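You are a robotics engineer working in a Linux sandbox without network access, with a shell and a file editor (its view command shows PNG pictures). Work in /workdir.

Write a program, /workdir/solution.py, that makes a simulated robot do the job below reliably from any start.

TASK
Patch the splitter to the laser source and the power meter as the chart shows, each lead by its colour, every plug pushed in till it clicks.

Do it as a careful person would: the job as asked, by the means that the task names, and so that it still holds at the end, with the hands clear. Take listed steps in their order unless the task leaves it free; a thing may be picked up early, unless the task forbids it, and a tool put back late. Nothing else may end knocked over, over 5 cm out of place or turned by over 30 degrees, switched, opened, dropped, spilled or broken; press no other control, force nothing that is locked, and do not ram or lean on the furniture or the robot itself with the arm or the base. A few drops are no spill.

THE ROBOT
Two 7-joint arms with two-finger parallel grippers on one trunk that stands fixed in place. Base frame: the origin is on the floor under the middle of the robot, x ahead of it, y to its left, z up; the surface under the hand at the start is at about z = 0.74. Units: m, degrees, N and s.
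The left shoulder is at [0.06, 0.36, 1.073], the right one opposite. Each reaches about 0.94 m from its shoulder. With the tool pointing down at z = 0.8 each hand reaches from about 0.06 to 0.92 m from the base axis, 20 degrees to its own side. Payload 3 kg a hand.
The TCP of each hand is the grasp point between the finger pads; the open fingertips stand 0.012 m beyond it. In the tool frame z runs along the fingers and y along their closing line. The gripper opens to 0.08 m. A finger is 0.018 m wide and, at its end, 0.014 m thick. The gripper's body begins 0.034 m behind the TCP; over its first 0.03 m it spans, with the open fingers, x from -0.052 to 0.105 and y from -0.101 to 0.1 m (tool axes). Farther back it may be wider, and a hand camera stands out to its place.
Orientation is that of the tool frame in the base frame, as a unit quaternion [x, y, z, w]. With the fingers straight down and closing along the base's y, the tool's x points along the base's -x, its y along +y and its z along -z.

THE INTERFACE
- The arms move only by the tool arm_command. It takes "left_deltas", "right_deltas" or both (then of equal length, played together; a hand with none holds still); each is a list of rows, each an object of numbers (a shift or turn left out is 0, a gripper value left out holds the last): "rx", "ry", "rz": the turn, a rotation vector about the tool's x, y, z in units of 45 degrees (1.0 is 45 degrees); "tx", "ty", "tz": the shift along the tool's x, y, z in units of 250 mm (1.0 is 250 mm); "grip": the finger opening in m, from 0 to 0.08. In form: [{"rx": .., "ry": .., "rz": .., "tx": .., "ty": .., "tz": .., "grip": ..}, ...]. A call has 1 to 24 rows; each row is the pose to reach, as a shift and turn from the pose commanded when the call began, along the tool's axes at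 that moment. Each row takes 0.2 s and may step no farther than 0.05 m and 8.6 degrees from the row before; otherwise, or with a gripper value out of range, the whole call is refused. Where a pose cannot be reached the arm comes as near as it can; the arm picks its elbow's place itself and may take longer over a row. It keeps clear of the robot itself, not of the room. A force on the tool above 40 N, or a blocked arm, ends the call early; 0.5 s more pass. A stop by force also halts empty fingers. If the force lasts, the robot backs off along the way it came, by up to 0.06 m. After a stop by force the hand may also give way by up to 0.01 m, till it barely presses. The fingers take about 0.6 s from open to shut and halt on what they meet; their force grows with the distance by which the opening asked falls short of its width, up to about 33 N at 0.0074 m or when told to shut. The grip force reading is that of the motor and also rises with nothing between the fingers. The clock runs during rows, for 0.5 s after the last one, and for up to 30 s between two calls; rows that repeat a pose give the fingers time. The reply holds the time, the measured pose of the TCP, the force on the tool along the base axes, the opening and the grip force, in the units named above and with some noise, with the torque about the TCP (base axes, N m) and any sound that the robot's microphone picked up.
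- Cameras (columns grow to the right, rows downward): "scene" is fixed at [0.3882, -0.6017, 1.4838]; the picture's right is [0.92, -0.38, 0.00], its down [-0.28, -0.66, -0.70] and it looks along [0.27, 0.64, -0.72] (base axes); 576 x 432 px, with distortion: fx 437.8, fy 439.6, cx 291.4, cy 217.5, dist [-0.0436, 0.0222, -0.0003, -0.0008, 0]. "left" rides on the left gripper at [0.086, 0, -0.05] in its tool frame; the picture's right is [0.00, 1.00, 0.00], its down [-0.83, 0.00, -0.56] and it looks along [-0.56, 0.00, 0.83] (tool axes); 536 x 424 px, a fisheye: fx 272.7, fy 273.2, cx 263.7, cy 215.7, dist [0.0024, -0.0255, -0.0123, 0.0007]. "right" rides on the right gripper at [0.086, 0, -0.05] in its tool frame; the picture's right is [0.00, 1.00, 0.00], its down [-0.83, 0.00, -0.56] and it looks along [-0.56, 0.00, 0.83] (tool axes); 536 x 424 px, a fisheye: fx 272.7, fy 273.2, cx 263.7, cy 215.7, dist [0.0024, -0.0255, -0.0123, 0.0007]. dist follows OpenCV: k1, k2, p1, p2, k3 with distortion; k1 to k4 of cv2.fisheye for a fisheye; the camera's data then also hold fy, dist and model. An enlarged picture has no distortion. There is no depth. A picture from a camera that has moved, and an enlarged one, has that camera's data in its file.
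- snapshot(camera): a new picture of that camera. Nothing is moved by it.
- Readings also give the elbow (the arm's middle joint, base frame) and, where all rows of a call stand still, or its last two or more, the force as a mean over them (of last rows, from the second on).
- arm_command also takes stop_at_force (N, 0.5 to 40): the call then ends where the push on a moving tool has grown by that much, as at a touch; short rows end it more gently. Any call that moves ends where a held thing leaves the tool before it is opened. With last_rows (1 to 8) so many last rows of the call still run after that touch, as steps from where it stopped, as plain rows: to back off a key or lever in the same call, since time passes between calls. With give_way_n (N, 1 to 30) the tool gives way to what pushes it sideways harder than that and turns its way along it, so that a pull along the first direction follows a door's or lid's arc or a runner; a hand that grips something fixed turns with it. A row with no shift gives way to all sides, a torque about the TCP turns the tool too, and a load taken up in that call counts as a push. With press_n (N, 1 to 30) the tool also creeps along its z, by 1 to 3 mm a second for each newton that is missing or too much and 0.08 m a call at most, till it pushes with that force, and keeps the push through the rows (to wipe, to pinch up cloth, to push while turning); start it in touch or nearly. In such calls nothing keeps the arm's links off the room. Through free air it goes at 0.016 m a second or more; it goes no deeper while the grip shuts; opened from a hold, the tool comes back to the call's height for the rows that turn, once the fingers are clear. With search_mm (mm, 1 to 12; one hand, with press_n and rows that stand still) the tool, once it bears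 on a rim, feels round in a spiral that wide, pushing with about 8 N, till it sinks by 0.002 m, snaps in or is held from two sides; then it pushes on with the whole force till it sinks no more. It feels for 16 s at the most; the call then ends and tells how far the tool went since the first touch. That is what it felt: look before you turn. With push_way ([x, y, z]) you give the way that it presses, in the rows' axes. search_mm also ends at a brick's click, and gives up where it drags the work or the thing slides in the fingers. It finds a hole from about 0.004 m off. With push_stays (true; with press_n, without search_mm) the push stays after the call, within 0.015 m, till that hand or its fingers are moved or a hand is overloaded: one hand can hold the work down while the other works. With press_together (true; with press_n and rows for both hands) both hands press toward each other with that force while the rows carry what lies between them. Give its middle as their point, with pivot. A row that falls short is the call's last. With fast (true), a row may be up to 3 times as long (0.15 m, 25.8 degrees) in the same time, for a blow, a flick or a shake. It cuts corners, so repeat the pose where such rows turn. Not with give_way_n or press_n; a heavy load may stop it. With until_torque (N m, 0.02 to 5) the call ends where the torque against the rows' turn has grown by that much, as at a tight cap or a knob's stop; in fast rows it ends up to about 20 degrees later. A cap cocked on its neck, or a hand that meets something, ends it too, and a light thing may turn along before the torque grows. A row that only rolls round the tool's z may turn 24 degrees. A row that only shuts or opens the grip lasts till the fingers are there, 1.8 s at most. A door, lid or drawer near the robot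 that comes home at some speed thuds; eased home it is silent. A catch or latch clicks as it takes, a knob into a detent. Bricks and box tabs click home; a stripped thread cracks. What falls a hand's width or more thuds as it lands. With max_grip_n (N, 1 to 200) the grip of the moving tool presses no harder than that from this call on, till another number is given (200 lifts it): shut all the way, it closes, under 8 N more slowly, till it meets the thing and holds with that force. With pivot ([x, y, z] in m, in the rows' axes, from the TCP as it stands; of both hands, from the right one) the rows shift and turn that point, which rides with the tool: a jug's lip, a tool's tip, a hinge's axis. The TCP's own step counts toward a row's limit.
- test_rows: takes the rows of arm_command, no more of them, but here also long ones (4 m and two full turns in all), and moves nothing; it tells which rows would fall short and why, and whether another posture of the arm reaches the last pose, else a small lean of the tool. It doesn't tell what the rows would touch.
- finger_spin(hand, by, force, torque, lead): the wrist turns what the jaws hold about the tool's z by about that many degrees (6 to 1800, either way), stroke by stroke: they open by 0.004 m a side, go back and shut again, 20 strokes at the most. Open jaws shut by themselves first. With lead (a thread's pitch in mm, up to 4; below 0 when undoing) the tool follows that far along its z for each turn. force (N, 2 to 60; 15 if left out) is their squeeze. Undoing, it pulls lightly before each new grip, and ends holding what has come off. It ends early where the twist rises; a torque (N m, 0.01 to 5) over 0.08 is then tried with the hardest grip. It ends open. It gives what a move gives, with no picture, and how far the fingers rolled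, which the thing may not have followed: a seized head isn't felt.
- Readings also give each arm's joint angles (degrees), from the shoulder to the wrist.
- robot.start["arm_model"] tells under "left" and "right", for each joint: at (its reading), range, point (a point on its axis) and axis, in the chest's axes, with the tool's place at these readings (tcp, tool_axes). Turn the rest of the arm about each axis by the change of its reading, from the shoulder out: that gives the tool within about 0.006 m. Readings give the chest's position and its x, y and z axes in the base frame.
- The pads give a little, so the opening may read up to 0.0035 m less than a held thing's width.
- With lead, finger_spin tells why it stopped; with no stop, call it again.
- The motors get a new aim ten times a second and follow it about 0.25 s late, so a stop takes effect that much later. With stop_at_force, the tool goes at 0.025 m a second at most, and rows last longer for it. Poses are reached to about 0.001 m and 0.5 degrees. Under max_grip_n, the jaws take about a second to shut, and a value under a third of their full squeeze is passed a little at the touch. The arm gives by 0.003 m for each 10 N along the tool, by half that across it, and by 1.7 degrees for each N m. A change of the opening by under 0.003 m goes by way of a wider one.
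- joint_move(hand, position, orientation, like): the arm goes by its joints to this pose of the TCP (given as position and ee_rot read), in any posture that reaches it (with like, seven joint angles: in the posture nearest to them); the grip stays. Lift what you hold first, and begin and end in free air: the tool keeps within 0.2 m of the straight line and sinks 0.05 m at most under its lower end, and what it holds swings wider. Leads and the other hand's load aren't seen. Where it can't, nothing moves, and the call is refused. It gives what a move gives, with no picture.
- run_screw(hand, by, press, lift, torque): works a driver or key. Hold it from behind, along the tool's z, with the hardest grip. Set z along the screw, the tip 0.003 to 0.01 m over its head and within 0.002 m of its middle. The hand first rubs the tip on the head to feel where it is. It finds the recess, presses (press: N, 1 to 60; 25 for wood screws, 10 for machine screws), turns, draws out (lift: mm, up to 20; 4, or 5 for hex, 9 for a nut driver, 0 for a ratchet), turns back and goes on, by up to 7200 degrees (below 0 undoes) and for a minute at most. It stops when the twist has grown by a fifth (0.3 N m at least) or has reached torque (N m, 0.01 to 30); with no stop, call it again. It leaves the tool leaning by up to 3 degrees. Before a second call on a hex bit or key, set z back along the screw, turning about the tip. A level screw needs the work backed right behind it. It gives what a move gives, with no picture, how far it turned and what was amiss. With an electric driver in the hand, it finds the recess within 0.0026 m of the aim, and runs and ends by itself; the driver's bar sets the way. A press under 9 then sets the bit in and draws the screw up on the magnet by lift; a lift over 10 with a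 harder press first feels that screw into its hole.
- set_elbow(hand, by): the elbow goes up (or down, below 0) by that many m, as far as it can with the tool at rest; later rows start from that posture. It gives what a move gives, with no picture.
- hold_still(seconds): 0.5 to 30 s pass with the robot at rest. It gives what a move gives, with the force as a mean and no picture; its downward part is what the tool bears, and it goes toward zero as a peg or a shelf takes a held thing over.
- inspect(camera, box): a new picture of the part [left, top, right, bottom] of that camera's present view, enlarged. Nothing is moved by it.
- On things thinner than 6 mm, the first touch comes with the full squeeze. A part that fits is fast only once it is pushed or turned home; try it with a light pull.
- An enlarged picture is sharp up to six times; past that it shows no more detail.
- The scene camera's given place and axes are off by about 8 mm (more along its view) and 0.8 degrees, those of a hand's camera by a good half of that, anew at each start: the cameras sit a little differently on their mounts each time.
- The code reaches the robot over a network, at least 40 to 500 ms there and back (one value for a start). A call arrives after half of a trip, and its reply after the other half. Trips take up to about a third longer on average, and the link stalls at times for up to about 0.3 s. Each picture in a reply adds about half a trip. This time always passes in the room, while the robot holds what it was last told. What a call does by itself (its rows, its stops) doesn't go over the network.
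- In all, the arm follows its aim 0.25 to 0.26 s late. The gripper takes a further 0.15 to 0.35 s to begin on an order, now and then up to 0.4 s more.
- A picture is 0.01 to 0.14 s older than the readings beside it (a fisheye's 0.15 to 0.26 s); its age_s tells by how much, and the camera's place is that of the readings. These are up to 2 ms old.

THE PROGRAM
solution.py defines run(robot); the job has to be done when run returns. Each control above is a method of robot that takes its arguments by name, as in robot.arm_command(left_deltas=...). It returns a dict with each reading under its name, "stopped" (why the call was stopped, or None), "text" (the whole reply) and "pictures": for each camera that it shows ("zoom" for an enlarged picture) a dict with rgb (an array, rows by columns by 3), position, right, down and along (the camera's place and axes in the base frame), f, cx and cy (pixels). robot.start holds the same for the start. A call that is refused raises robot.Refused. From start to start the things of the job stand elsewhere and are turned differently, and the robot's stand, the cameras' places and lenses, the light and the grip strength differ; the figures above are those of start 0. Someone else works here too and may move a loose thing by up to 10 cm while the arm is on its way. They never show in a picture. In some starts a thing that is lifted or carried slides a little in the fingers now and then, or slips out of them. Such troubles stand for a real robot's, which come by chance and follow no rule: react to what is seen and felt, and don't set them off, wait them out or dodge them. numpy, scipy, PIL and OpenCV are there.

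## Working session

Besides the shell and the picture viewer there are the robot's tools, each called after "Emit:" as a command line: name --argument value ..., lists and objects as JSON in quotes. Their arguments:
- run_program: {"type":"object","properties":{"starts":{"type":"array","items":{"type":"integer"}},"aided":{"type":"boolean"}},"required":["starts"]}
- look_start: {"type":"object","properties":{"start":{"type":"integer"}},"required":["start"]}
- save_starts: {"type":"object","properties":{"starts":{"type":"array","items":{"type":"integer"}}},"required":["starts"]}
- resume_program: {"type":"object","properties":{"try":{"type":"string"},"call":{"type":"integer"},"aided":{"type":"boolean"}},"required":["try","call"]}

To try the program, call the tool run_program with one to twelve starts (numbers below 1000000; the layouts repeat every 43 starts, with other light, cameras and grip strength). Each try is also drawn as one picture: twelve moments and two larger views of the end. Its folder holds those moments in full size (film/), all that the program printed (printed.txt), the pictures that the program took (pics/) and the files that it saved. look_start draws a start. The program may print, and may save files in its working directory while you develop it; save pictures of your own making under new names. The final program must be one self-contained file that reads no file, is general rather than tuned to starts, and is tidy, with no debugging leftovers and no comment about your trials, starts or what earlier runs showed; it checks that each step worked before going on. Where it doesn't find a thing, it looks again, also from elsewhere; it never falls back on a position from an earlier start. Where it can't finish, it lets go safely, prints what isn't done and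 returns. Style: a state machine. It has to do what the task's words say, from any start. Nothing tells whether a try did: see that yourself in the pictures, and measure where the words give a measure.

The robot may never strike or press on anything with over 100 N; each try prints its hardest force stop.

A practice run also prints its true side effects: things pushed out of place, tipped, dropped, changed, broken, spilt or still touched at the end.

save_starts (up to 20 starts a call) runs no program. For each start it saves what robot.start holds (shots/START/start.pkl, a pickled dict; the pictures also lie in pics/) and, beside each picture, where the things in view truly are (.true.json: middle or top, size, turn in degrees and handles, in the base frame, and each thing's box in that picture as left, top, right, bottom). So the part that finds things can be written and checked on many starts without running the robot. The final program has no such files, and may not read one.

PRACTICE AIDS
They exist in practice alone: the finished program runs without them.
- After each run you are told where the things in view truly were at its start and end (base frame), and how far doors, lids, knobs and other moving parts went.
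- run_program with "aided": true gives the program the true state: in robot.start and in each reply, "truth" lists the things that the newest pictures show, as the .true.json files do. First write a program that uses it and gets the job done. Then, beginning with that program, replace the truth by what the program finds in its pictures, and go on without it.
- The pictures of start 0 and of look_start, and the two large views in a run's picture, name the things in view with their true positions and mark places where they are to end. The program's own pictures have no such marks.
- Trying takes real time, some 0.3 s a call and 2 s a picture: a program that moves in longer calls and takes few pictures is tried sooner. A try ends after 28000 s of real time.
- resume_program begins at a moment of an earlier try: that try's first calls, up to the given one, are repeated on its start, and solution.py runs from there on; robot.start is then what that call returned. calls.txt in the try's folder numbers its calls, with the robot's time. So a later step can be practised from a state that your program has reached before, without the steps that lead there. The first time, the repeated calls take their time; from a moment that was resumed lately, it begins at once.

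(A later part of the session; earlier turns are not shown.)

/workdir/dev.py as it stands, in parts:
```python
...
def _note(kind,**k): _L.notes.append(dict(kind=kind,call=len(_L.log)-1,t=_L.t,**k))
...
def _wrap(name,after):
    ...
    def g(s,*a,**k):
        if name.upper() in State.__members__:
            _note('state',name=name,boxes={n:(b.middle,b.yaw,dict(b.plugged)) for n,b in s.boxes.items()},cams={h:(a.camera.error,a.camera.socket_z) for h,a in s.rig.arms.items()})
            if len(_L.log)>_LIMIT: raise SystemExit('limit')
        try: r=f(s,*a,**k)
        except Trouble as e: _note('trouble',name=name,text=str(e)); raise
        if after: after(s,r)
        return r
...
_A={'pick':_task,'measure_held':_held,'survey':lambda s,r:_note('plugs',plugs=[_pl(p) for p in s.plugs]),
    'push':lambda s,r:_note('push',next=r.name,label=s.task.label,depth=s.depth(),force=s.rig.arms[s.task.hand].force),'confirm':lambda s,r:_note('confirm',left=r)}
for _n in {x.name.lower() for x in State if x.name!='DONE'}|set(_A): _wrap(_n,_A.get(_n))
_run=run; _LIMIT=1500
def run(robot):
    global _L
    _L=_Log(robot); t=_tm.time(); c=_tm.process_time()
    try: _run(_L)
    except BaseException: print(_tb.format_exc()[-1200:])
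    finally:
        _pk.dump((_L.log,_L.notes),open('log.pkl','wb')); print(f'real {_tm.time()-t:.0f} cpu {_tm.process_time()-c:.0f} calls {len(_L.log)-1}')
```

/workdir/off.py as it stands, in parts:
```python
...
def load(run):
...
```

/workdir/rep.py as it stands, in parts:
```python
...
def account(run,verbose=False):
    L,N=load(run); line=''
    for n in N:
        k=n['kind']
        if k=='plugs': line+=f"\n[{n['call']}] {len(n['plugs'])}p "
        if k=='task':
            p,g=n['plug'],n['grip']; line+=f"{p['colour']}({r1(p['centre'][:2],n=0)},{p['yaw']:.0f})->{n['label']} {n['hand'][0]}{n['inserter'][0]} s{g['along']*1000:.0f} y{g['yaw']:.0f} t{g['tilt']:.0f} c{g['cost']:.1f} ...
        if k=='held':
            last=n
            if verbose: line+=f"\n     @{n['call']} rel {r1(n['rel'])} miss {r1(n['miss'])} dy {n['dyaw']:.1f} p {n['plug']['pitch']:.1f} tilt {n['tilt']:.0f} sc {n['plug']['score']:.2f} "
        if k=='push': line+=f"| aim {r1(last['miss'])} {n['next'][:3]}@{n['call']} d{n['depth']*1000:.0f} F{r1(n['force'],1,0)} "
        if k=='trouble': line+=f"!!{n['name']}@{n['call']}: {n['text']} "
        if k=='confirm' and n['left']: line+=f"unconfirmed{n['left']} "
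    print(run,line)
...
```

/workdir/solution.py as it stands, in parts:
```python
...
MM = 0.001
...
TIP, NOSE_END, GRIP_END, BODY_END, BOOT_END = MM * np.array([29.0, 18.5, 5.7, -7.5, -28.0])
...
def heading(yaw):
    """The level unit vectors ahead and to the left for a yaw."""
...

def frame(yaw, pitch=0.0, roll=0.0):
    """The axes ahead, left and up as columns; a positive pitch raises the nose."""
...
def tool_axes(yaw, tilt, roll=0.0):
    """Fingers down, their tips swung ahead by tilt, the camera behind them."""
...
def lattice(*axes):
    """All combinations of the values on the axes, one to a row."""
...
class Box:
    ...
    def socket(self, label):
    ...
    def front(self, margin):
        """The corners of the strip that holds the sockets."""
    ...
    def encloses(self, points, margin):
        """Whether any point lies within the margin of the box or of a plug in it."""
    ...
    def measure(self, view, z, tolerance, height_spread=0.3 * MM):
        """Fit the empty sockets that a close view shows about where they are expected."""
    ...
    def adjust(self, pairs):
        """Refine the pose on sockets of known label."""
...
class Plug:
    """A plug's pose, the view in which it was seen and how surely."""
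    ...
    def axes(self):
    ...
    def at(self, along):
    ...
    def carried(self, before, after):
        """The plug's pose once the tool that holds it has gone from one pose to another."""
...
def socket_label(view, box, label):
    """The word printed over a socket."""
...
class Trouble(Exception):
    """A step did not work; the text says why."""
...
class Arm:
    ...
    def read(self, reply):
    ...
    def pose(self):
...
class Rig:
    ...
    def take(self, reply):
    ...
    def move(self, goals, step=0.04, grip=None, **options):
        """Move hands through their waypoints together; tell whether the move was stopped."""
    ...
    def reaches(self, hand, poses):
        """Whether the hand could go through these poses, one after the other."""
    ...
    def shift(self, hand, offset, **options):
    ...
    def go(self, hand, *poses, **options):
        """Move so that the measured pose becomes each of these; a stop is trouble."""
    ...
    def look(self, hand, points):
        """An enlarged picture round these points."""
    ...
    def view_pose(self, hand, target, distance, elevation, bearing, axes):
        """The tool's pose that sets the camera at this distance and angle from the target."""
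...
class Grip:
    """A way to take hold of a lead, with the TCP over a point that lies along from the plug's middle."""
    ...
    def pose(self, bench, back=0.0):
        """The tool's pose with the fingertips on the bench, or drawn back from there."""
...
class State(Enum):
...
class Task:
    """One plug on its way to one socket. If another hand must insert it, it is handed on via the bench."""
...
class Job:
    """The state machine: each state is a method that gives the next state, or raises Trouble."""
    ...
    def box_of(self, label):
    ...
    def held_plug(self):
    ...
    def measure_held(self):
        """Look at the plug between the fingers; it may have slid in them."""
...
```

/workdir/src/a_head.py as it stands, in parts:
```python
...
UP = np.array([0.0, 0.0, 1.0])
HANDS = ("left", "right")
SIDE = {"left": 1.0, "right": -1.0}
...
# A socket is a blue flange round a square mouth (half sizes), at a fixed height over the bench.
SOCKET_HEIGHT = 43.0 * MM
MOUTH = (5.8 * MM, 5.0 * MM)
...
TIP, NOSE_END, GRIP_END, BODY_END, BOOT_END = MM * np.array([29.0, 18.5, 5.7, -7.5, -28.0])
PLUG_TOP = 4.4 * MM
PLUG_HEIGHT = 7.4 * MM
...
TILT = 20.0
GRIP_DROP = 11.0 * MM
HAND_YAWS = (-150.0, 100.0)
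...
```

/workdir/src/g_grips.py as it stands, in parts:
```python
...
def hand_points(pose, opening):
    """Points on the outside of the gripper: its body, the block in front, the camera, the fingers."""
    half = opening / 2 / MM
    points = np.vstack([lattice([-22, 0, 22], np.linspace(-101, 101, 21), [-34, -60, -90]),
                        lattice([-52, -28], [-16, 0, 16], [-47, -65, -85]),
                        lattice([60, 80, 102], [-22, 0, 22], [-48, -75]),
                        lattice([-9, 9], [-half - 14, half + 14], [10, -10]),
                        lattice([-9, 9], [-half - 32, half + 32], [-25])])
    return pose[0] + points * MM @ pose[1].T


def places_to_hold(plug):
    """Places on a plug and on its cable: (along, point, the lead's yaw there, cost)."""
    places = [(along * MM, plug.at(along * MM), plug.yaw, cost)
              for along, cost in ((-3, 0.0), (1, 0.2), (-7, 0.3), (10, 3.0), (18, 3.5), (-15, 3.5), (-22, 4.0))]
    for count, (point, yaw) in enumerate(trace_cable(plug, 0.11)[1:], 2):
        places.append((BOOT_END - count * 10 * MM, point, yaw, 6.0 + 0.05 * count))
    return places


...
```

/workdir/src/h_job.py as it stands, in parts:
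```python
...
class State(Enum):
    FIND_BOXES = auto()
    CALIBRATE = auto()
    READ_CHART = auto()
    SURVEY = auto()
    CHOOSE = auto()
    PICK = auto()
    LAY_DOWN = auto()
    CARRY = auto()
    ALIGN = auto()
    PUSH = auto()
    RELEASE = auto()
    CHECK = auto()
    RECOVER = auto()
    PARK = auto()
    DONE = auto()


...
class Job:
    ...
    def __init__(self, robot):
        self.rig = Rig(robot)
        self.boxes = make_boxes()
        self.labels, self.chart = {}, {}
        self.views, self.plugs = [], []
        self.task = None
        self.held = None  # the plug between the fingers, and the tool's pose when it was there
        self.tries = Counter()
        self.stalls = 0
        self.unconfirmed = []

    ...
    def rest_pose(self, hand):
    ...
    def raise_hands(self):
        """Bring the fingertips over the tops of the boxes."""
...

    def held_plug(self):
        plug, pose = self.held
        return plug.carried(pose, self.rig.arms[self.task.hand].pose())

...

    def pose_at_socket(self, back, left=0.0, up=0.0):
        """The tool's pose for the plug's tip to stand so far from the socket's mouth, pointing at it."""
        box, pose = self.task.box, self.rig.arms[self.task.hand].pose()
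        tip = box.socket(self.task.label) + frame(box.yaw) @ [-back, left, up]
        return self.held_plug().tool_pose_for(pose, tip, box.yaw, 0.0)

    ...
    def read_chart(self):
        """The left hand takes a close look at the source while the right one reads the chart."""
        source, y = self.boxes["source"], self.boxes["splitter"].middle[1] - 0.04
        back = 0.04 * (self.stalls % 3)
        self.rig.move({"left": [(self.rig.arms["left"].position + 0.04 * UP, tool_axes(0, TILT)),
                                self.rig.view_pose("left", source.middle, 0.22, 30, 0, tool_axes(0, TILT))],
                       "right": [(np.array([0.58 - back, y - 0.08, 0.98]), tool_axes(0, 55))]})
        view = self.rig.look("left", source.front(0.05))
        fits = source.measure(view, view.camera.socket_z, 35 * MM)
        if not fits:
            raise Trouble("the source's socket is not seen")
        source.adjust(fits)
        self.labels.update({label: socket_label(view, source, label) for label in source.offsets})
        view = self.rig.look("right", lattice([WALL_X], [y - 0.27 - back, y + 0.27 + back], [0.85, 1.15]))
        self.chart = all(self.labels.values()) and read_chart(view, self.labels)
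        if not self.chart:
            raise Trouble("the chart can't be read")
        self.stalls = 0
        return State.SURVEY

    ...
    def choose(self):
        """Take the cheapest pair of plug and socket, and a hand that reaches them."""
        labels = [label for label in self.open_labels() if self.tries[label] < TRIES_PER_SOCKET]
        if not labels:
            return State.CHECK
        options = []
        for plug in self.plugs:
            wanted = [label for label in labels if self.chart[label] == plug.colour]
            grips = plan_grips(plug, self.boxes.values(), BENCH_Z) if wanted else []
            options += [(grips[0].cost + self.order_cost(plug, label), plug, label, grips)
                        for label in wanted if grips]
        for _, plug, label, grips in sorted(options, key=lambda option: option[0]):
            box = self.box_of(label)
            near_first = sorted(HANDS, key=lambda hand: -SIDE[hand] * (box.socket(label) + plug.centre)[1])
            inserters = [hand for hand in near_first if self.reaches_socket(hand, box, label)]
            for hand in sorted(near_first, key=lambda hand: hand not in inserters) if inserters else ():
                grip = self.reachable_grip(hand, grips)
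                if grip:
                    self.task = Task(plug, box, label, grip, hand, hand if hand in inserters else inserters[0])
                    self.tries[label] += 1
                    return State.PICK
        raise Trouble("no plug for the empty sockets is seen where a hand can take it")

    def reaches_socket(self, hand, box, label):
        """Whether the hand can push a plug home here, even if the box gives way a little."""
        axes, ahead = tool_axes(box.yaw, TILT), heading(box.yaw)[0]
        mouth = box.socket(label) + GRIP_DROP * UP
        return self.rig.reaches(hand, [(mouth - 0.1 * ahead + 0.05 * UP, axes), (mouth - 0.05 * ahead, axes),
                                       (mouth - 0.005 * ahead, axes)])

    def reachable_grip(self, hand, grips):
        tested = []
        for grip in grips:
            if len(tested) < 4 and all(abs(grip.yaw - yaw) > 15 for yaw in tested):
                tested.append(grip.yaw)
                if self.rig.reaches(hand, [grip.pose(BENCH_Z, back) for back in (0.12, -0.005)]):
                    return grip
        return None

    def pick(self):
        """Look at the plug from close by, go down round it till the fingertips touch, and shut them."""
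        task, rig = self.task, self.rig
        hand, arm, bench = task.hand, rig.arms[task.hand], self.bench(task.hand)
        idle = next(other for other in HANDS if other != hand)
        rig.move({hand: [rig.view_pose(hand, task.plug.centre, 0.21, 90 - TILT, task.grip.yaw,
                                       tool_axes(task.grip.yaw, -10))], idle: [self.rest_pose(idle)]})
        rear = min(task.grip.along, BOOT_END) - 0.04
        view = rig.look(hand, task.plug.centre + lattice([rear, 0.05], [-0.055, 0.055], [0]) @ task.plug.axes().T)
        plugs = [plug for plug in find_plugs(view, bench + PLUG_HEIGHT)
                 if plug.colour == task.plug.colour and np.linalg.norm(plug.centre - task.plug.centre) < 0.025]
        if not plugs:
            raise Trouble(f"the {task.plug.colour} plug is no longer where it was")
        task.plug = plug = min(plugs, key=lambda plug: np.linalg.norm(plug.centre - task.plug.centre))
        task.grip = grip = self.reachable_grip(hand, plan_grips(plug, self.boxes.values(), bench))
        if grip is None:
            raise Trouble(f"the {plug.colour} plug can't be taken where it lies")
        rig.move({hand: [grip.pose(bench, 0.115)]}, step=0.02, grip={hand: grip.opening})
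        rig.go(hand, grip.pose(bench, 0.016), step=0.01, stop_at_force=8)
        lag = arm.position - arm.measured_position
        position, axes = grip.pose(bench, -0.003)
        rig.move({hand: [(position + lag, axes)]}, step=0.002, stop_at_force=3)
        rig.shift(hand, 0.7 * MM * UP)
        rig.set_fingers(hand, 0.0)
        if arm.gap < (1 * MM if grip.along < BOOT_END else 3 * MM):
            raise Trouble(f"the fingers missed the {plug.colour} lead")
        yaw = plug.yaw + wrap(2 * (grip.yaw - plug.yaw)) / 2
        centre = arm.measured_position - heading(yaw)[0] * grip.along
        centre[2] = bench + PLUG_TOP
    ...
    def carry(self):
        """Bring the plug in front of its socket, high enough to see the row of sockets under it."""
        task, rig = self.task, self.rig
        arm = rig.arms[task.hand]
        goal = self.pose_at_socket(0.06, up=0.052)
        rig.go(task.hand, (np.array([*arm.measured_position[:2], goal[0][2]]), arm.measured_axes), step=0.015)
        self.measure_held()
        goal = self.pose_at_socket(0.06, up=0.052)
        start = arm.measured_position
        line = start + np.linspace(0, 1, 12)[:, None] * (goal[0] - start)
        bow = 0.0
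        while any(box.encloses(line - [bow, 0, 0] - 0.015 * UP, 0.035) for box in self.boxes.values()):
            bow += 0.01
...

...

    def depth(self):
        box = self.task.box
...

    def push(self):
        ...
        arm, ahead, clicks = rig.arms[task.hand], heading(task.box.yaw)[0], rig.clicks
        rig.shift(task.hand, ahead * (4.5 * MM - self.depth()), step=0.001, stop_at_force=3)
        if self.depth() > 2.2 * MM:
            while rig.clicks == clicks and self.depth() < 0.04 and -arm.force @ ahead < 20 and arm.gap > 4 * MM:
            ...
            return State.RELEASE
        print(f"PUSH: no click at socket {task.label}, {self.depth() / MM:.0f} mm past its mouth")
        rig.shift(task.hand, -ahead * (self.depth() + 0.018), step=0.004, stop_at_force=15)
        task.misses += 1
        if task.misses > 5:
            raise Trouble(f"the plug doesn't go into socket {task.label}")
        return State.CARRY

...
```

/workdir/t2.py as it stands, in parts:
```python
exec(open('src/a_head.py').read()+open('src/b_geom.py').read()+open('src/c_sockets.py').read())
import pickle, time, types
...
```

```bash
cd /workdir && wc -l src/*.py | tail -1; python rep.py 012_start4 v
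```

```text
 1437 total
012_start4 
[38] 10p red(707,-129,8)->D rr s-3 y8 t20 c0.0 gap8.2 @51 CAR 
     @54 rel 3.2,0.4,-10.3 miss -33.4,199.4,51.7 dy 3.1 p -0.5 tilt 20 sc 0.97 
     @61 rel 3.2,0.2,-10.5 miss -17.4,-19.5,35.8 dy 0.5 p 0.1 tilt 20 sc 0.96 
     @64 rel 3.2,0.3,-10.3 miss -16.6,0.3,0.4 dy -0.1 p 0.1 tilt 20 sc 0.94 
     @67 rel 3.1,0.1,-10.1 miss -10.0,-0.7,-0.3 dy -0.0 p 0.1 tilt 20 sc 0.94 
     @70 rel 3.1,0.6,-10.1 miss -6.8,-0.4,-0.3 dy -0.0 p 0.1 tilt 20 sc 0.96 
     @73 rel 3.0,-0.1,-10.3 miss -5.4,-0.5,-0.2 dy 0.0 p -0.4 tilt 20 sc 0.94 
     @76 rel 2.9,0.3,-10.4 miss -4.2,0.8,0.3 dy -0.1 p 0.0 tilt 20 sc 0.91 
     @79 rel 2.9,0.1,-10.2 miss -3.8,-0.1,0.3 dy 0.0 p -0.0 tilt 20 sc 0.91 | aim -3.8,-0.1,0.3 REL@86 d12 F-8,-1,-2 
[97] 10p red(700,-76,51)->4 rr s1 y51 t20 c0.4 gap8.3 @110 CAR 
     @113 rel -0.9,-0.0,-10.1 miss -75.7,41.4,50.6 dy 50.5 p -0.9 tilt 20 sc 0.85 
     @120 rel -0.9,0.3,-8.7 miss -19.4,-20.5,35.5 dy -0.1 p -2.8 tilt 21 sc 0.95 !!align@120: the hand would touch a box with the plug held like this 
[134] 10p red(568,-146,27)->4 rr s-3 y27 t20 c0.1 gap8.3 @147 CAR 
     @150 rel 3.2,-0.0,-10.0 miss -201.3,-39.6,49.3 dy 27.0 p -1.0 tilt 20 sc 0.96 
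     @157 rel 3.2,0.5,-9.8 miss -18.0,-19.5,37.7 dy -0.1 p 0.2 tilt 21 sc 0.99 !!align@157: the hand would touch a box with the plug held like this 
[171] 11p red(682,-91,18)->4 rr s-3 y18 t20 c0.1 gap8.3 @184 CAR 
     @187 rel 3.1,-0.0,-10.9 miss -86.0,13.2,50.0 dy 17.6 p -0.9 tilt 20 sc 0.95 
     @194 rel 3.2,0.3,-10.8 miss -18.3,-19.0,37.2 dy 0.0 p -0.1 tilt 21 sc 0.97 !!align@194: the hand would touch a box with the plug held like this 
[208] 10p red(590,-132,20)->4 rr s-3 y20 t20 c0.1 gap8.5 @221 CAR 
     @224 rel 2.9,-0.0,-11.0 miss -178.6,-27.2,51.4 dy 19.7 p -0.6 tilt 20 sc 0.96 
     @231 rel 2.9,0.3,-11.0 miss -18.0,-21.0,36.0 dy 0.4 p 0.4 tilt 21 sc 0.97 !!align@231: the hand would touch a box with the plug held like this 
[245] 9p orange(697,0,-26)->B rr s-3 y-26 t20 c0.1 gap8.1 @259 CAR 
     @262 rel 2.9,0.2,-9.7 miss -38.4,234.2,52.4 dy -30.8 p -0.6 tilt 20 sc 0.98 
     @269 rel 2.8,0.3,-9.5 miss -19.1,-20.3,37.4 dy 0.2 p 0.0 tilt 21 sc 0.97 
     @272 rel 2.7,0.1,-9.8 miss -18.1,-0.9,-0.9 dy 0.2 p 0.1 tilt 21 sc 0.94 
     @275 rel 2.7,-0.1,-10.2 miss -9.5,0.5,-1.2 dy 0.3 p 0.1 tilt 21 sc 0.94 
     @278 rel 2.7,0.0,-9.9 miss -6.6,-0.2,0.8 dy -0.2 p 0.0 tilt 21 sc 0.88 
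     @281 rel 2.7,0.2,-10.1 miss -4.1,0.4,-0.1 dy -0.2 p 0.1 tilt 21 sc 0.90 
     @284 rel 2.6,0.3,-9.9 miss -4.0,-0.3,-0.2 dy 0.3 p 0.1 tilt 21 sc 0.92 | aim -4.0,-0.3,-0.2 CAR@286 d-19 F0,-0,-0 
     @289 rel 2.4,0.3,-9.9 miss -18.4,-1.3,51.1 dy 0.3 p -0.4 tilt 20 sc 0.98 
     @296 rel 2.3,-0.0,-9.6 miss -17.8,-18.6,37.7 dy -0.2 p 0.0 tilt 21 sc 0.97 
     @299 rel 2.4,0.3,-9.7 miss -19.6,-0.1,-0.2 dy -0.1 p 0.1 tilt 21 sc 0.95 
     @302 rel 2.3,-0.1,-10.0 miss -9.5,0.4,-0.5 dy -0.1 p 0.1 tilt 21 sc 0.94 
     @305 rel 2.3,0.4,-9.8 miss -7.3,-0.5,0.5 dy 0.3 p 0.0 tilt 21 sc 0.91 
     @308 rel 2.4,0.1,-10.0 miss -4.5,-1.4,-0.3 dy -0.1 p 0.1 tilt 21 sc 0.95 
     @311 rel 2.6,0.2,-9.9 miss -3.4,-0.1,-0.4 dy -0.1 p 0.1 tilt 21 sc 0.94 | aim -3.4,-0.1,-0.4 CAR@313 d-17 F-1,0,0 
     @316 rel 2.5,0.2,-9.8 miss -17.4,0.0,50.5 dy -0.2 p -0.4 tilt 20 sc 0.98 
     @323 rel 2.5,0.0,-9.6 miss -16.3,-18.1,35.9 dy 0.3 p 0.1 tilt 21 sc 0.97 
     @326 rel 2.4,-0.0,-10.0 miss -18.2,-1.1,-0.2 dy -0.3 p 0.2 tilt 21 sc 0.95 
     @329 rel 2.4,0.3,-9.9 miss -10.6,0.9,-1.4 dy -0.2 p -0.3 tilt 20 sc 0.93 
     @332 rel 2.4,-0.1,-9.8 miss -6.4,-0.7,-1.0 dy 0.3 p 0.2 tilt 21 sc 0.94 
     @335 rel 2.5,0.1,-9.9 miss -4.2,-0.1,-1.1 dy 0.3 p 0.2 tilt 21 sc 0.94 
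```

```bash
cd /workdir && cat > resume.py <<'E'


def _resume(robot,run,call):
    import types
    L,N=_pk.load(open(f'/workdir/runs/{run}/log.pkl','rb'))
    st=dict(L[0][2]); st['pictures']={c:{**p,'rgb':cv2.imdecode(np.frombuffer(p['rgb'],np.uint8),1)} for c,p in st['pictures'].items()}
    robot.start=st; job=Job(robot); rig=job.rig
    r=[x[2] for x in L[:call+1] if 'left_position' in x[2]][-1]; rig.take(r); rig.clicks=0
    for a in rig.arms.values(): a.position,a.axes=a.pose()
    N=[n for n in N if n['call']<=call]; s=[n for n in N if n['kind']=='state'][-1]
    for n,(m,y,p) in s['boxes'].items(): b=job.boxes[n]; b.middle,b.yaw,b.plugged=m,y,dict(p)
    for h,(e,z) in s['cams'].items(): rig.arms[h].camera.error,rig.arms[h].camera.socket_z=e,z
    job.chart={'4':'red','D':'red','2':'orange','B':'orange','OUT':'yellow','IN':'yellow','3':'green','C':'green','1':'blue','A':'blue'}
    P=lambda d:Plug(d['colour'],d['centre'],d['yaw'],d['pitch'])
    if s['name'] in('carry','align','push'):
        t=[n for n in N if n['kind']=='task'][-1]; job.task=Task(P(t['plug']),job.box_of(t['label']),t['label'],Grip(**t['grip']),t['hand'],t['inserter'])
        h=[n for n in N if n['kind']=='held'][-1]; r=[x[2] for x in L[:h['call']+1] if 'left_position' in x[2]][-1]
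        job.held=P(h['plug']),(np.array(r[t['hand']+'_position']),Rotation.from_quat(r[t['hand']+'_ee_rot']).as_matrix())
    return job,State[s['name'].upper()]
E
cat > e8.py <<'E'


def _run(robot):
    job,state=_resume(robot,'012_start4',284); rig=job.rig; h=job.task.hand; arm=rig.arms[h]; box=job.task.box; F=frame(box.yaw); S=box.socket(job.task.label)
    held=job.measure_held(); v0=held.view; base=arm.position.copy(); axes=arm.axes.copy(); m0=(held.at(TIP)-S)@F; base=base-F@m0
    def where():
        v=rig.look(h,job.held_plug().centre+lattice([-0.033,0.032],[-0.012,0.012],[-0.009,0.009])); p=held.carried((v0.position,v0.axes),(v.position,v.axes))
        return (p.at(TIP)-S)@F*1000
    for dy,dz in [(0,0),(0,0.6),(0,1.2),(0,1.8),(0,2.4),(0,-0.6),(0,-1.2),(0,0.6),(0.6,0.6),(1.2,0.6),(1.8,0.6),(-0.6,0.6),(-1.2,0.6),(-1.8,0.6),(0,0.6)]:
        o=np.array([0,dy,dz])*MM; at=lambda x:(base+F@(o+[x*MM,0,0]),axes)
        back=(arm.position-F[:,0]*0.010,axes)
        arm.arrived=lambda pose,stopped,a=arm: setattr(a,'position',a.measured_position if stopped else pose[0])
        rig.move({h:[back,at(-14),at(-3)]},step=0.004); a=where()
        st=rig.move({h:[at(4.5)]},step=0.001,stop_at_force=2.5); f=arm.force@F; b=where()
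        print(dy,dz,a.round(1),b.round(1),int(st),f.round(1))
E
cat src/*.py dev.py resume.py e8.py > solution.py; sed -n 280,288p runs/012_start4/calls.txt | cut -c1-100
```

```text
280 405.8 s hold_still
281 406.0 s inspect
282 407.4 s arm_command
283 408.6 s hold_still
284 408.8 s inspect
285 411.1 s arm_command
286 413.0 s arm_command
287 414.7 s arm_command
288 415.9 s hold_still
```

Emit:
resume_program --try "012_start4" --call 284

```text
start 4: the program ran to its end; ended at 531 s after 91 calls; force stops 0; side effects: orange lead b is still touched; picture: runs/013_start4/film.png
truly, at the start (base frame, m): yellow test lead middle [0.603, 0.212, 0.742]; yellow plug middle [0.715, 0.258, 0.744], turned -79.0 degrees; yellow plug middle [0.738, 0.216, 0.744], turned -82.0 degrees; blue test lead middle [0.577, -0.19, 0.744]; blue plug middle [0.709, -0.186, 0.744], turned -102.0 degrees; blue plug middle [0.693, -0.249, 0.744], turned -101.0 degrees; orange test lead middle [0.596, 0.08, 0.742]; orange plug middle [0.722, 0.05, 0.744], turned -116.0 degrees; orange plug middle [0.697, 0.0, 0.744], turned -116.0 degrees; green test lead middle [0.603, -0.301, 0.742]; green plug middle [0.722, -0.358, 0.744], turned -123.0 degrees; green plug middle [0.686, -0.396, 0.744], turned -128.0 degrees; red test lead middle [0.579, -0.119, 0.742]; red plug middle [0.7, -0.074, 0.744], turned -82.0 degrees; red plug middle [0.708, -0.129, 0.744], turned -82.0 degrees; power meter middle [0.85, -0.257, 0.792], turned -85.0 degrees
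truly, at the end (base frame, m): yellow test lead middle [0.603, 0.212, 0.742]; yellow plug middle [0.715, 0.258, 0.744], turned -79.0 degrees; yellow plug middle [0.738, 0.216, 0.744], turned -82.0 degrees; blue test lead middle [0.648, -0.164, 0.742]; blue plug middle [0.748, -0.225, 0.744], turned -136.0 degrees; blue plug middle [0.734, -0.269, 0.744], turned -125.0 degrees; orange test lead middle [0.635, -0.137, 0.754]; orange plug middle [0.722, 0.044, 0.744], turned -32.0 degrees; orange plug middle [0.754, -0.245, 0.782], turned -85.0 degrees; green test lead middle [0.604, -0.3, 0.742]; green plug middle [0.722, -0.358, 0.744], turned -123.0 degrees; green plug middle [0.686, -0.396, 0.744], turned -128.0 degrees; red test lead middle [0.574, -0.303, 0.751]; red plug middle [0.562, -0.159, 0.747], turned -52.0 degrees; red plug middle [0.771, -0.324, 0.782], turned -85.0 degrees; power meter middle [0.85, -0.257, 0.792], turned -85.0 degrees
0 0 [-2.   0.1  0.5] [ 1.8  0.3 -1.3] 1 [-0.1 -2.7 -1.3]
0 0.6 [-2.6  1.1  2.5] [1.  0.3 2. ] 1 [-0.9  0.9 -0.5]
0 1.2 [-2.5  0.4  1.6] [ 0.8 -0.   1.7] 1 [-1.  -0.1 -0.5]
0 1.8 [-2.5 -0.9  1.5] [ 0.9 -0.8  1.7] 1 [-0.9  1.2 -0.6]
0 2.4 [-3.2  1.1  3.2] [1.  1.4 2.8] 1 [-0.2  0.   0.4]
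0 -0.6 [-3.2 -0.3 -0. ] [ 2.8 -0.1 -1.1] 1 [ 0.9 -0.1 -1.1]
0 -1.2 [-3.5 -0.  -1.3] [ 2.   0.2 -1.4] 1 [ 0.  -3.   1.4]
0 0.6 [-3.6  0.1  0.9] [0.7 0.6 0.9] 1 [-0.3 -0.1  0.2]
0.6 0.6 [-3.1  1.1 -0.4] [ 1.5 -0.1 -1.1] 1 [-1.1 -0.8 -1.7]
1.2 0.6 [-2.3  1.4  1.4] [0.8 1.7 1.6] 1 [-0.3 -0.2  0.2]
1.8 0.6 [-4.   2.4  1.1] [0.9 2.4 0.4] 1 [-0.5  0.9  0. ]
-0.6 0.6 [-2.2 -1.2  0.3] [ 2.2 -0.1 -1. ] 1 [ 0.6  0.9 -3.4]
-1.2 0.6 [-3.8 -1.8  2.1] [ 0.8 -1.6  0.8] 1 [-0.1  0.9 -0.9]
-1.8 0.6 [-2.2 -2.4  1.5] [ 1.  -1.6  1.5] 1 [-0.7  0.2 -1.1]
0 0.6 [-3.7 -0.4  0.1] [ 1.8  0.2 -0.8] 1 [-0.  -0.1 -0.7]
real 197 cpu 3 calls 91
```

```bash
cd /workdir && python - <<'E'
s=open('src/a_head.py').read()
s=s.replace("SOCKET_HEIGHT = 43.0","SOCKET_HEIGHT = 42.0").replace("PLUG_TOP = 4.4","PLUG_TOP = 3.5").replace("GRIP_DROP = 11.0","GRIP_DROP = 10.0")
open('src/a_head.py','w').write(s)
s=open('src/g_grips.py').read()
s=s.replace("lattice([-22, 0, 22], np.linspace(-101, 101, 21), [-34, -60, -90])","lattice([-20, 0, 20], np.linspace(-101, 101, 21), [-36, -60, -90])")
s=s.replace('''def places_to_hold(''','''def pushing_pose(box, label, back):
    """About where the tool stands with a plug home in this socket, or so far short of that."""
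    return box.socket(label) + frame(box.yaw) @ [-22 * MM - back, 0, GRIP_DROP], tool_axes(box.yaw, TILT)


def overlap(box, label, other):
    """By how much another box stands in the hand's way at this socket, if the push moves it a little."""
    backs = np.arange(-5, 40) * MM
    clear = [not other.encloses(hand_points(pushing_pose(box, label, back), 0.009), MM) for back in backs]
    return backs[np.argmax(clear) if any(clear) else -1] - backs[0]


def places_to_hold(''')
open('src/g_grips.py','w').write(s)
s=open('src/h_job.py').read()
s=s.replace("    PICK = auto()\n","    MAKE_ROOM = auto()\n    PICK = auto()\n")
s=s.replace("        self.tries = Counter()\n","        self.tries, self.nudged = Counter(), Counter()\n")
s=s.replace('''                    self.tries[label] += 1
                    return State.PICK
''','''                    return State.MAKE_ROOM
''')
a=s.index("        axes, ahead = tool_axes(box.yaw, TILT), heading"); b=s.index("    def reachable_grip")
s=s[:a]+'''        return self.rig.reaches(hand, [pushing_pose(box, label, back) for back in (0.08, 0.03, -0.015)])

'''+s[b:]
s=s.replace('''    def pick(self):''','''    def make_room(self):
        """The hand is wide: ease back the corner of a neighbouring box that stands out into its way."""
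        task, rig = self.task, self.rig
        for other in self.boxes.values():
            distance = min(overlap(task.box, task.label, other), 0.03 - self.nudged[other.name])
            if other is task.box or distance < 3 * MM:
                continue
            hand, idle = HANDS if other.middle[1] > task.box.middle[1] else HANDS[::-1]
            ahead, left = heading(other.yaw)
            spot = other.middle - SIDE[hand] * left * (other.width / 2 - 17 * MM) + 16 * MM * UP
            axes = tool_axes(other.yaw, 28)
            rig.move({hand: [(spot - 0.04 * ahead + 0.08 * UP, axes)], idle: [self.rest_pose(idle)]}, grip={hand: 0.003})
            rig.go(hand, (spot - 0.03 * ahead, axes), step=0.01, stop_at_force=6)
            if rig.shift(hand, 0.03 * ahead, step=0.002, stop_at_force=3):
                rig.shift(hand, (distance + 5 * MM) * ahead, step=0.002, stop_at_force=20)
            self.nudged[other.name] += distance + 3 * MM
            other.middle = other.middle + ahead * distance / 2
            other.yaw += SIDE[hand] * np.degrees(distance / other.width)
            rig.shift(hand, -0.03 * ahead, step=0.015)
            self.raise_hands()
            self.measure_box(hand, other)
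            return State.SURVEY
        return State.PICK

    def pick(self):''')
s=s.replace('''        idle = next(other for other in HANDS if other != hand)
''','''        idle = next(other for other in HANDS if other != hand)
        self.tries[task.label] += 1
''')
s=s.replace('''    def held_plug(self):''','''    def measure_box(self, hand, box):
        """Refine a box's pose from close by; give the view, or None if no empty socket showed in it."""
        self.rig.move({hand: [self.rig.view_pose(hand, box.middle, 0.23, 32, 0, tool_axes(0, TILT))]})
        view = self.rig.look(hand, box.front(0.05))
        fits = box.measure(view, view.camera.socket_z, (35 if len(box.offsets) == 1 else 18) * MM)
        box.adjust(fits)
        return view if fits else None

    def held_plug(self):''')
a=s.index('''        self.rig.move({"left": [(self.rig.arms["left"].position + 0.04'''); b=s.index("        self.labels.update({label: socket_label(view, source")
s=s[:a]+'''        self.rig.move({"left": [(np.array([0.68, source.middle[1], 0.9]), tool_axes(0, TILT))],
                       "right": [(np.array([0.58 - back, y - 0.08, 0.98]), tool_axes(0, 55))]})
        view = self.measure_box("left", source)
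        if view is None:
            raise Trouble("the source's socket is not seen")
'''+s[b:]
s=s.replace("grip.pose(bench, -0.003)","grip.pose(bench, -0.005)")
s=s.replace('''        self.measure_held()
        goal = self.pose_at_socket(0.06, up=0.052)
        start''','''        self.check_hold()
        goal = self.pose_at_socket(0.06, up=0.052)
        start''')
s=s.replace('''    def pose_at_socket(''','''    def check_hold(self):
        """The plug must lie level enough, and deep enough in the fingers, to be pushed home."""
        plug, (position, axes) = self.measure_held(), self.rig.arms[self.task.hand].pose()
        tilt = np.degrees(np.arcsin(axes[:, 2] @ plug.axes()[:, 0]))
        if not 14 < tilt < 29 or (position - plug.centre) @ plug.axes()[:, 2] > 13.5 * MM:
            raise Trouble(f"the {plug.colour} plug lies badly in the fingers")

    def pose_at_socket(''')
a=s.index('''        self.measure_held()
        others = '''); b=s.index("    def depth(self)")
s=s[:a]+'''        self.check_hold()
        aim = MM * np.array(((0, 0), (0, 0), (0, -1), (0, 1), (1, 0), (-1, 0))[task.misses])
        self.rig.go(task.hand, self.pose_at_socket(0.012, *aim), step=0.01, stop_at_force=6)
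        for back in (5, 4, 3.5, 3, 3, 3):
            miss = (self.measure_held().at(TIP) - box.socket(task.label)) @ frame(box.yaw)
            if miss[0] > -6.5 * MM and np.abs(miss[1:] - aim).max() < 0.6 * MM:
                break
            self.rig.go(task.hand, self.pose_at_socket(back * MM, *aim), step=0.004)
        return State.PUSH

'''+s[b:]
s=s.replace("(4.5 * MM - self.depth()), step=0.001, stop_at_force=3)","(6 * MM - self.depth()), step=0.001, stop_at_force=5)").replace("self.depth() > 2.2 * MM","self.depth() > 2.5 * MM")
s=s.replace('''        print(f"PUSH: no click at socket {task.label}, {self.depth() / MM:.0f} mm past its mouth")
        rig.shift(task.hand, -ahead * (self.depth() + 0.018), step=0.004, stop_at_force=15)
''','''        depth = self.depth()
        print(f"PUSH: no click at socket {task.label}, {depth / MM:.0f} mm past its mouth")
        rig.shift(task.hand, -ahead * (depth + 0.018), step=0.004, stop_at_force=15)
''').replace('''doesn't go into socket {task.label}")
        return State.CARRY''','''doesn't go into socket {task.label}")
        return State.ALIGN if depth < 5 * MM else State.CARRY''')
open('src/h_job.py','w').write(s)
s=open('dev.py').read()
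s=s.replace("print(_tb.format_exc()[-1200:])","print(_tb.format_exc()[-700:])").replace("_LIMIT=1500","_LIMIT=750").replace("raise SystemExit('limit')","print('limit'); return State.DONE")
s=s.replace("'confirm':","'make_room':lambda s,r:_note('room',next=r.name,nudged=dict(s.nudged)),'confirm':")
open('dev.py','w').write(s)
s=open('rep.py').read()
s=s.replace("        if k=='trouble'","        if k=='room' and n['next']=='SURVEY': line+=f\"room@{n['call']} { {a:round(b*1000) for a,b in n['nudged'].items()} } \"\n        if k=='trouble'")
open('rep.py','w').write(s)
E
cat src/*.py dev.py > solution.py; python -c "import ast;ast.parse(open('solution.py').read())"
```

```text
(no output)
```

Emit:
run_program --starts '[4,1]' --aided true

```text
start 4: the program ran to its end; ended at 1033 s after 751 calls; force stops 2, the hardest at 40 N; side effects: none; picture: runs/014_start4/film.png
truly, at the start (base frame, m): yellow test lead middle [0.603, 0.212, 0.742]; yellow plug middle [0.715, 0.258, 0.744], turned -79.0 degrees; yellow plug middle [0.738, 0.216, 0.744], turned -82.0 degrees; blue test lead middle [0.577, -0.19, 0.744]; blue plug middle [0.709, -0.186, 0.744], turned -102.0 degrees; blue plug middle [0.693, -0.249, 0.744], turned -101.0 degrees; orange test lead middle [0.596, 0.08, 0.742]; orange plug middle [0.722, 0.05, 0.744], turned -116.0 degrees; orange plug middle [0.697, 0.0, 0.744], turned -116.0 degrees; green test lead middle [0.603, -0.301, 0.742]; green plug middle [0.722, -0.358, 0.744], turned -123.0 degrees; green plug middle [0.686, -0.396, 0.744], turned -128.0 degrees; red test lead middle [0.579, -0.119, 0.742]; red plug middle [0.7, -0.074, 0.744], turned -82.0 degrees; red plug middle [0.708, -0.129, 0.744], turned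 -82.0 degrees; power meter middle [0.85, -0.257, 0.792], turned -85.0 degrees
truly, at the end (base frame, m): yellow test lead middle [0.645, 0.134, 0.76]; yellow plug middle [0.766, 0.197, 0.782], turned -90.0 degrees; yellow plug middle [0.772, 0.081, 0.782], turned -89.0 degrees; blue test lead middle [0.608, -0.103, 0.754]; blue plug middle [0.772, 0.021, 0.782], turned -88.0 degrees; blue plug middle [0.613, -0.248, 0.745], turned -141.0 degrees; orange test lead middle [0.658, -0.13, 0.755]; orange plug middle [0.774, -0.019, 0.782], turned -88.0 degrees; orange plug middle [0.766, -0.241, 0.781], turned -86.0 degrees; green test lead middle [0.616, -0.189, 0.753]; green plug middle [0.769, -0.281, 0.782], turned -86.0 degrees; green plug middle [0.594, -0.252, 0.744], turned -141.0 degrees; red test lead middle [0.665, -0.183, 0.757]; red plug middle [0.777, -0.099, 0.782], turned -88.0 degrees; red plug middle [0.772, -0.32, 0.782], turned -88.0 degrees; power meter middle [0.853, -0.256, 0.792], turned -87.0 degrees
PUSH: no click at socket 4, 0 mm past its mouth
PUSH: no click at socket IN, 2 mm past its mouth
PUSH: no click at socket IN, -0 mm past its mouth
PUSH: no click at socket IN, 0 mm past its mouth
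CARRY: the splitter is not seen where it was
CARRY: the splitter is not seen where it was
PICK: the fingers missed the blue lead
CARRY: the splitter is not seen where it was
CARRY: the splitter is not seen where it was
limit
Not done: no plug in socket 3, A
real 1696 cpu 121 calls 751

start 1: the program ran to its end; ended at 926 s after 757 calls; force stops 2, the hardest at 40 N; side effects: orange lead a is still touched; yellow lead is still touched; picture: runs/014_start1/film.png
truly, at the start (base frame, m): yellow test lead middle [0.501, 0.208, 0.742]; yellow plug middle [0.625, 0.244, 0.744], turned -86.0 degrees; yellow plug middle [0.629, 0.188, 0.744], turned -86.0 degrees; blue test lead middle [0.507, -0.203, 0.742]; blue plug middle [0.626, -0.152, 0.744], turned -79.0 degrees; blue plug middle [0.637, -0.207, 0.744], turned -79.0 degrees; orange test lead middle [0.537, 0.011, 0.742]; orange plug middle [0.658, 0.058, 0.744], turned -81.0 degrees; orange plug middle [0.666, 0.003, 0.744], turned -81.0 degrees; green test lead middle [0.586, -0.437, 0.742]; green plug middle [0.707, -0.392, 0.744], turned -82.0 degrees; green plug middle [0.715, -0.447, 0.744], turned -82.0 degrees; red test lead middle [0.576, -0.134, 0.742]; red plug middle [0.697, -0.084, 0.744], turned -82.0 degrees; red plug middle [0.705, -0.139, 0.744], turned -82.0 degrees; laser source middle [0.841, 0.215, 0.792], turned -80.0 degrees
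truly, at the end (base frame, m): yellow test lead middle [0.646, 0.121, 0.76]; yellow plug middle [0.761, 0.195, 0.782], turned -78.0 degrees; yellow plug middle [0.777, 0.085, 0.782], turned -90.0 degrees; blue test lead middle [0.61, -0.14, 0.75]; blue plug middle [0.677, -0.012, 0.745], turned -84.0 degrees; blue plug middle [0.774, -0.214, 0.782], turned -92.0 degrees; orange test lead middle [0.537, 0.011, 0.742]; orange plug middle [0.657, 0.055, 0.746], turned -81.0 degrees; orange plug middle [0.666, 0.003, 0.744], turned -81.0 degrees; green test lead middle [0.659, -0.172, 0.761]; green plug middle [0.777, -0.055, 0.782], turned -90.0 degrees; green plug middle [0.773, -0.294, 0.783], turned -91.0 degrees; red test lead middle [0.658, -0.205, 0.762]; red plug middle [0.777, -0.095, 0.782], turned -90.0 degrees; red plug middle [0.77, -0.333, 0.782], turned -94.0 degrees; test splitter middle [0.862, -0.005, 0.779], turned -90.0 degrees
PUSH: no click at socket IN, 0 mm past its mouth
PUSH: no click at socket IN, -0 mm past its mouth
PUSH: no click at socket IN, -2 mm past its mouth
CARRY: no blue plug is seen between the fingers
PUSH: no click at socket 1, -14 mm past its mouth
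PUSH: no click at socket 1, -15 mm past its mouth
PUSH: no click at socket 1, -14 mm past its mouth
PUSH: no click at socket 1, -14 mm past its mouth
PUSH: no click at socket 1, -14 mm past its mouth
PUSH: no click at socket 1, -14 mm past its mouth
PUSH: the plug doesn't go into socket 1
PUSH: no click at socket OUT, -0 mm past its mouth
PICK: the fingers missed the green lead
PICK: the fingers missed the blue lead
limit
Not done: no plug in socket 1, 2, B
real 1583 cpu 109 calls 757
```

```bash
cd /workdir && ls runs | tail -4 && python rep.py 014_start4 014_start1
```

```text
012_start4
013_start4
014_start1
014_start4
014_start4 
[39] 10p red(707,-129,8)->D rr s-3 y8 t20 c0.0 gap8.1 @52 CAR | aim -5.7,-0.3,0.4 REL@72 d11 F-7,-2,-1 
[83] 11p room@95 {'meter': 11} 
[101] 12p room@113 {'meter': 23} 
[119] 11p room@131 {'meter': 30} 
[137] 10p red(700,-76,52)->4 rr s-3 y52 t20 c0.2 gap8.0 @150 CAR | aim -4.8,0.4,-0.1 ALI@168 d-18 F0,0,0 | aim -4.0,-0.2,0.2 REL@183 d10 F-8,-1,0 
[194] 10p orange(697,1,-25)->B rr s-3 y-25 t20 c0.1 gap8.4 @209 CAR | aim -5.8,0.1,0.4 REL@230 d12 F-6,1,1 
[241] 7p orange(721,45,56)->2 ll s-7 y36 t20 c2.1 gap8.0 @254 CAR | aim -3.7,0.1,0.1 REL@287 d10 F-7,1,2 
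[298] 7p blue(702,-200,7)->1 rr s-3 y7 t20 c0.0 gap8.1 @311 CAR | aim -4.7,-0.3,0.5 REL@333 d14 F-7,-2,-1 
[344] 5p room@356 {'meter': 30, 'source': 14} 
[362] 5p room@374 {'meter': 30, 'source': 23} 
[380] 5p room@392 {'meter': 30, 'source': 31} 
[398] 5p yellow(736,216,8)->IN ll s-3 y8 t20 c0.0 gap7.9 @411 CAR | aim -5.1,0.6,0.4 ALI@429 d-19 F-1,-1,0 | aim -5.5,0.3,-0.6 ALI@441 d-18 F-1,0,0 | aim -5.3,-0.1,-1.0 ALI@453 d-18 F-1,-0,-0 | aim -5.0,-0.1,1.4 REL@468 d10 F-7,2,1 
[479] 5p yellow(715,258,25)->OUT ll s-3 y25 t20 c0.1 gap7.9 @492 CAR | aim -3.6,-0.0,-0.5 REL@515 d9 F-7,-1,1 
[526] 4p green(722,-357,-33)->3 rr s-7 y-23 t20 c0.7 gap7.7 @539 CAR !!carry@546: the splitter is not seen where it was 
[560] 4p green(670,148,27)->3 ll s-3 y27 t20 c0.1 gap7.9 @573 CAR !!carry@580: the splitter is not seen where it was 
[594] 3p !!pick@606: the fingers missed the blue lead 
[614] 4p green(656,151,28)->3 ll s-3 y28 t20 c0.1 gap8.2 @627 CAR !!carry@634: the splitter is not seen where it was 
[648] 4p green(563,46,-0)->3 rr s-3 y-0 t20 c0.0 gap8.2 @661 CAR !!carry@668: the splitter is not seen where it was 
[682] 3p green(663,-198,-38)->C rr s-3 y-38 t20 c0.2 gap8.5 @695 CAR | aim -4.2,-0.3,0.5 REL@719 d8 F-6,-4,2 
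[730] 3p green(656,-238,-27)->3 rr s-68 y-15 t0 c6.3 gap2.2 @742 LAY 
[751] 2p 
014_start1 
[39] 10p blue(635,-207,11)->A rr s-3 y11 t20 c0.0 gap8.4 @52 CAR | aim -5.6,-0.2,-0.1 REL@73 d12 F-6,1,-1 
[84] 10p room@96 {'source': 12} 
[102] 10p red(704,-140,9)->D rr s-3 y9 t20 c0.0 gap8.1 @115 CAR | aim -4.2,-0.0,-0.6 REL@136 d12 F-7,-0,0 
[147] 9p room@159 {'source': 23} 
[165] 9p room@177 {'source': 32} 
[183] 8p yellow(628,187,3)->IN ll s-3 y3 t20 c0.0 gap8.6 @196 CAR | aim -4.4,-0.3,0.4 ALI@217 d-18 F0,1,-1 | aim -5.2,0.3,0.2 ALI@229 d-17 F0,-0,-0 | aim -3.0,-0.2,-1.3 ALI@247 d-17 F1,-1,0 | aim -4.3,-0.5,1.1 REL@265 d8 F-7,1,-0 
[276] 8p red(697,-88,38)->4 rr s-3 y38 t20 c0.2 gap8.3 @289 CAR | aim -4.2,0.3,0.4 REL@313 d10 F-8,-0,1 
[324] 8p blue(640,-142,17)->1 ll s-7 y27 t20 c0.8 gap8.2 @340 CAR !!measure_held@343: no blue plug is seen between the fingers !!carry@343: no blue plug is seen between the fingers 
[357] 6p blue(661,-190,6)->1 rr s-3 y6 t20 c0.0 gap8.1 @370 CAR | aim -16.1,-14.4,23.7 ALI@401 d-18 F-0,1,0 | aim -16.9,-14.6,22.2 ALI@426 d-17 F-0,-1,-0 | aim -16.6,-14.0,20.1 ALI@451 d-18 F1,0,0 | aim -16.6,-13.0,20.8 ALI@476 d-18 F0,0,-0 | aim -15.9,-13.2,19.7 ALI@501 d-17 F-0,0,-0 !!push@526: the plug doesn't go into socket 1 
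[540] 8p yellow(631,245,44)->OUT ll s-3 y44 t20 c0.2 gap8.7 @553 CAR | aim -3.2,0.3,0.0 ALI@583 d-18 F-0,1,0 | aim -5.2,-0.2,0.2 REL@598 d9 F-7,0,0 
[609] 6p green(704,-392,8)->3 rr s-3 y8 t20 c0.0 gap8.6 @622 CAR | aim -4.3,-0.4,-0.2 REL@645 d10 F-7,-2,-0 
[656] 7p !!pick@668: the fingers missed the green lead 
[676] 4p green(700,-377,-68)->C rr s-7 y-48 t20 c1.7 gap8.4 @689 CAR | aim -4.2,0.5,0.5 REL@710 d13 F-7,-2,0 
[721] 4p !!pick@736: the fingers missed the blue lead 
[744] 3p orange(658,56,10)->2 ll s-3 y10 t20 c0.0 gap8.5 @757 CAR 
```

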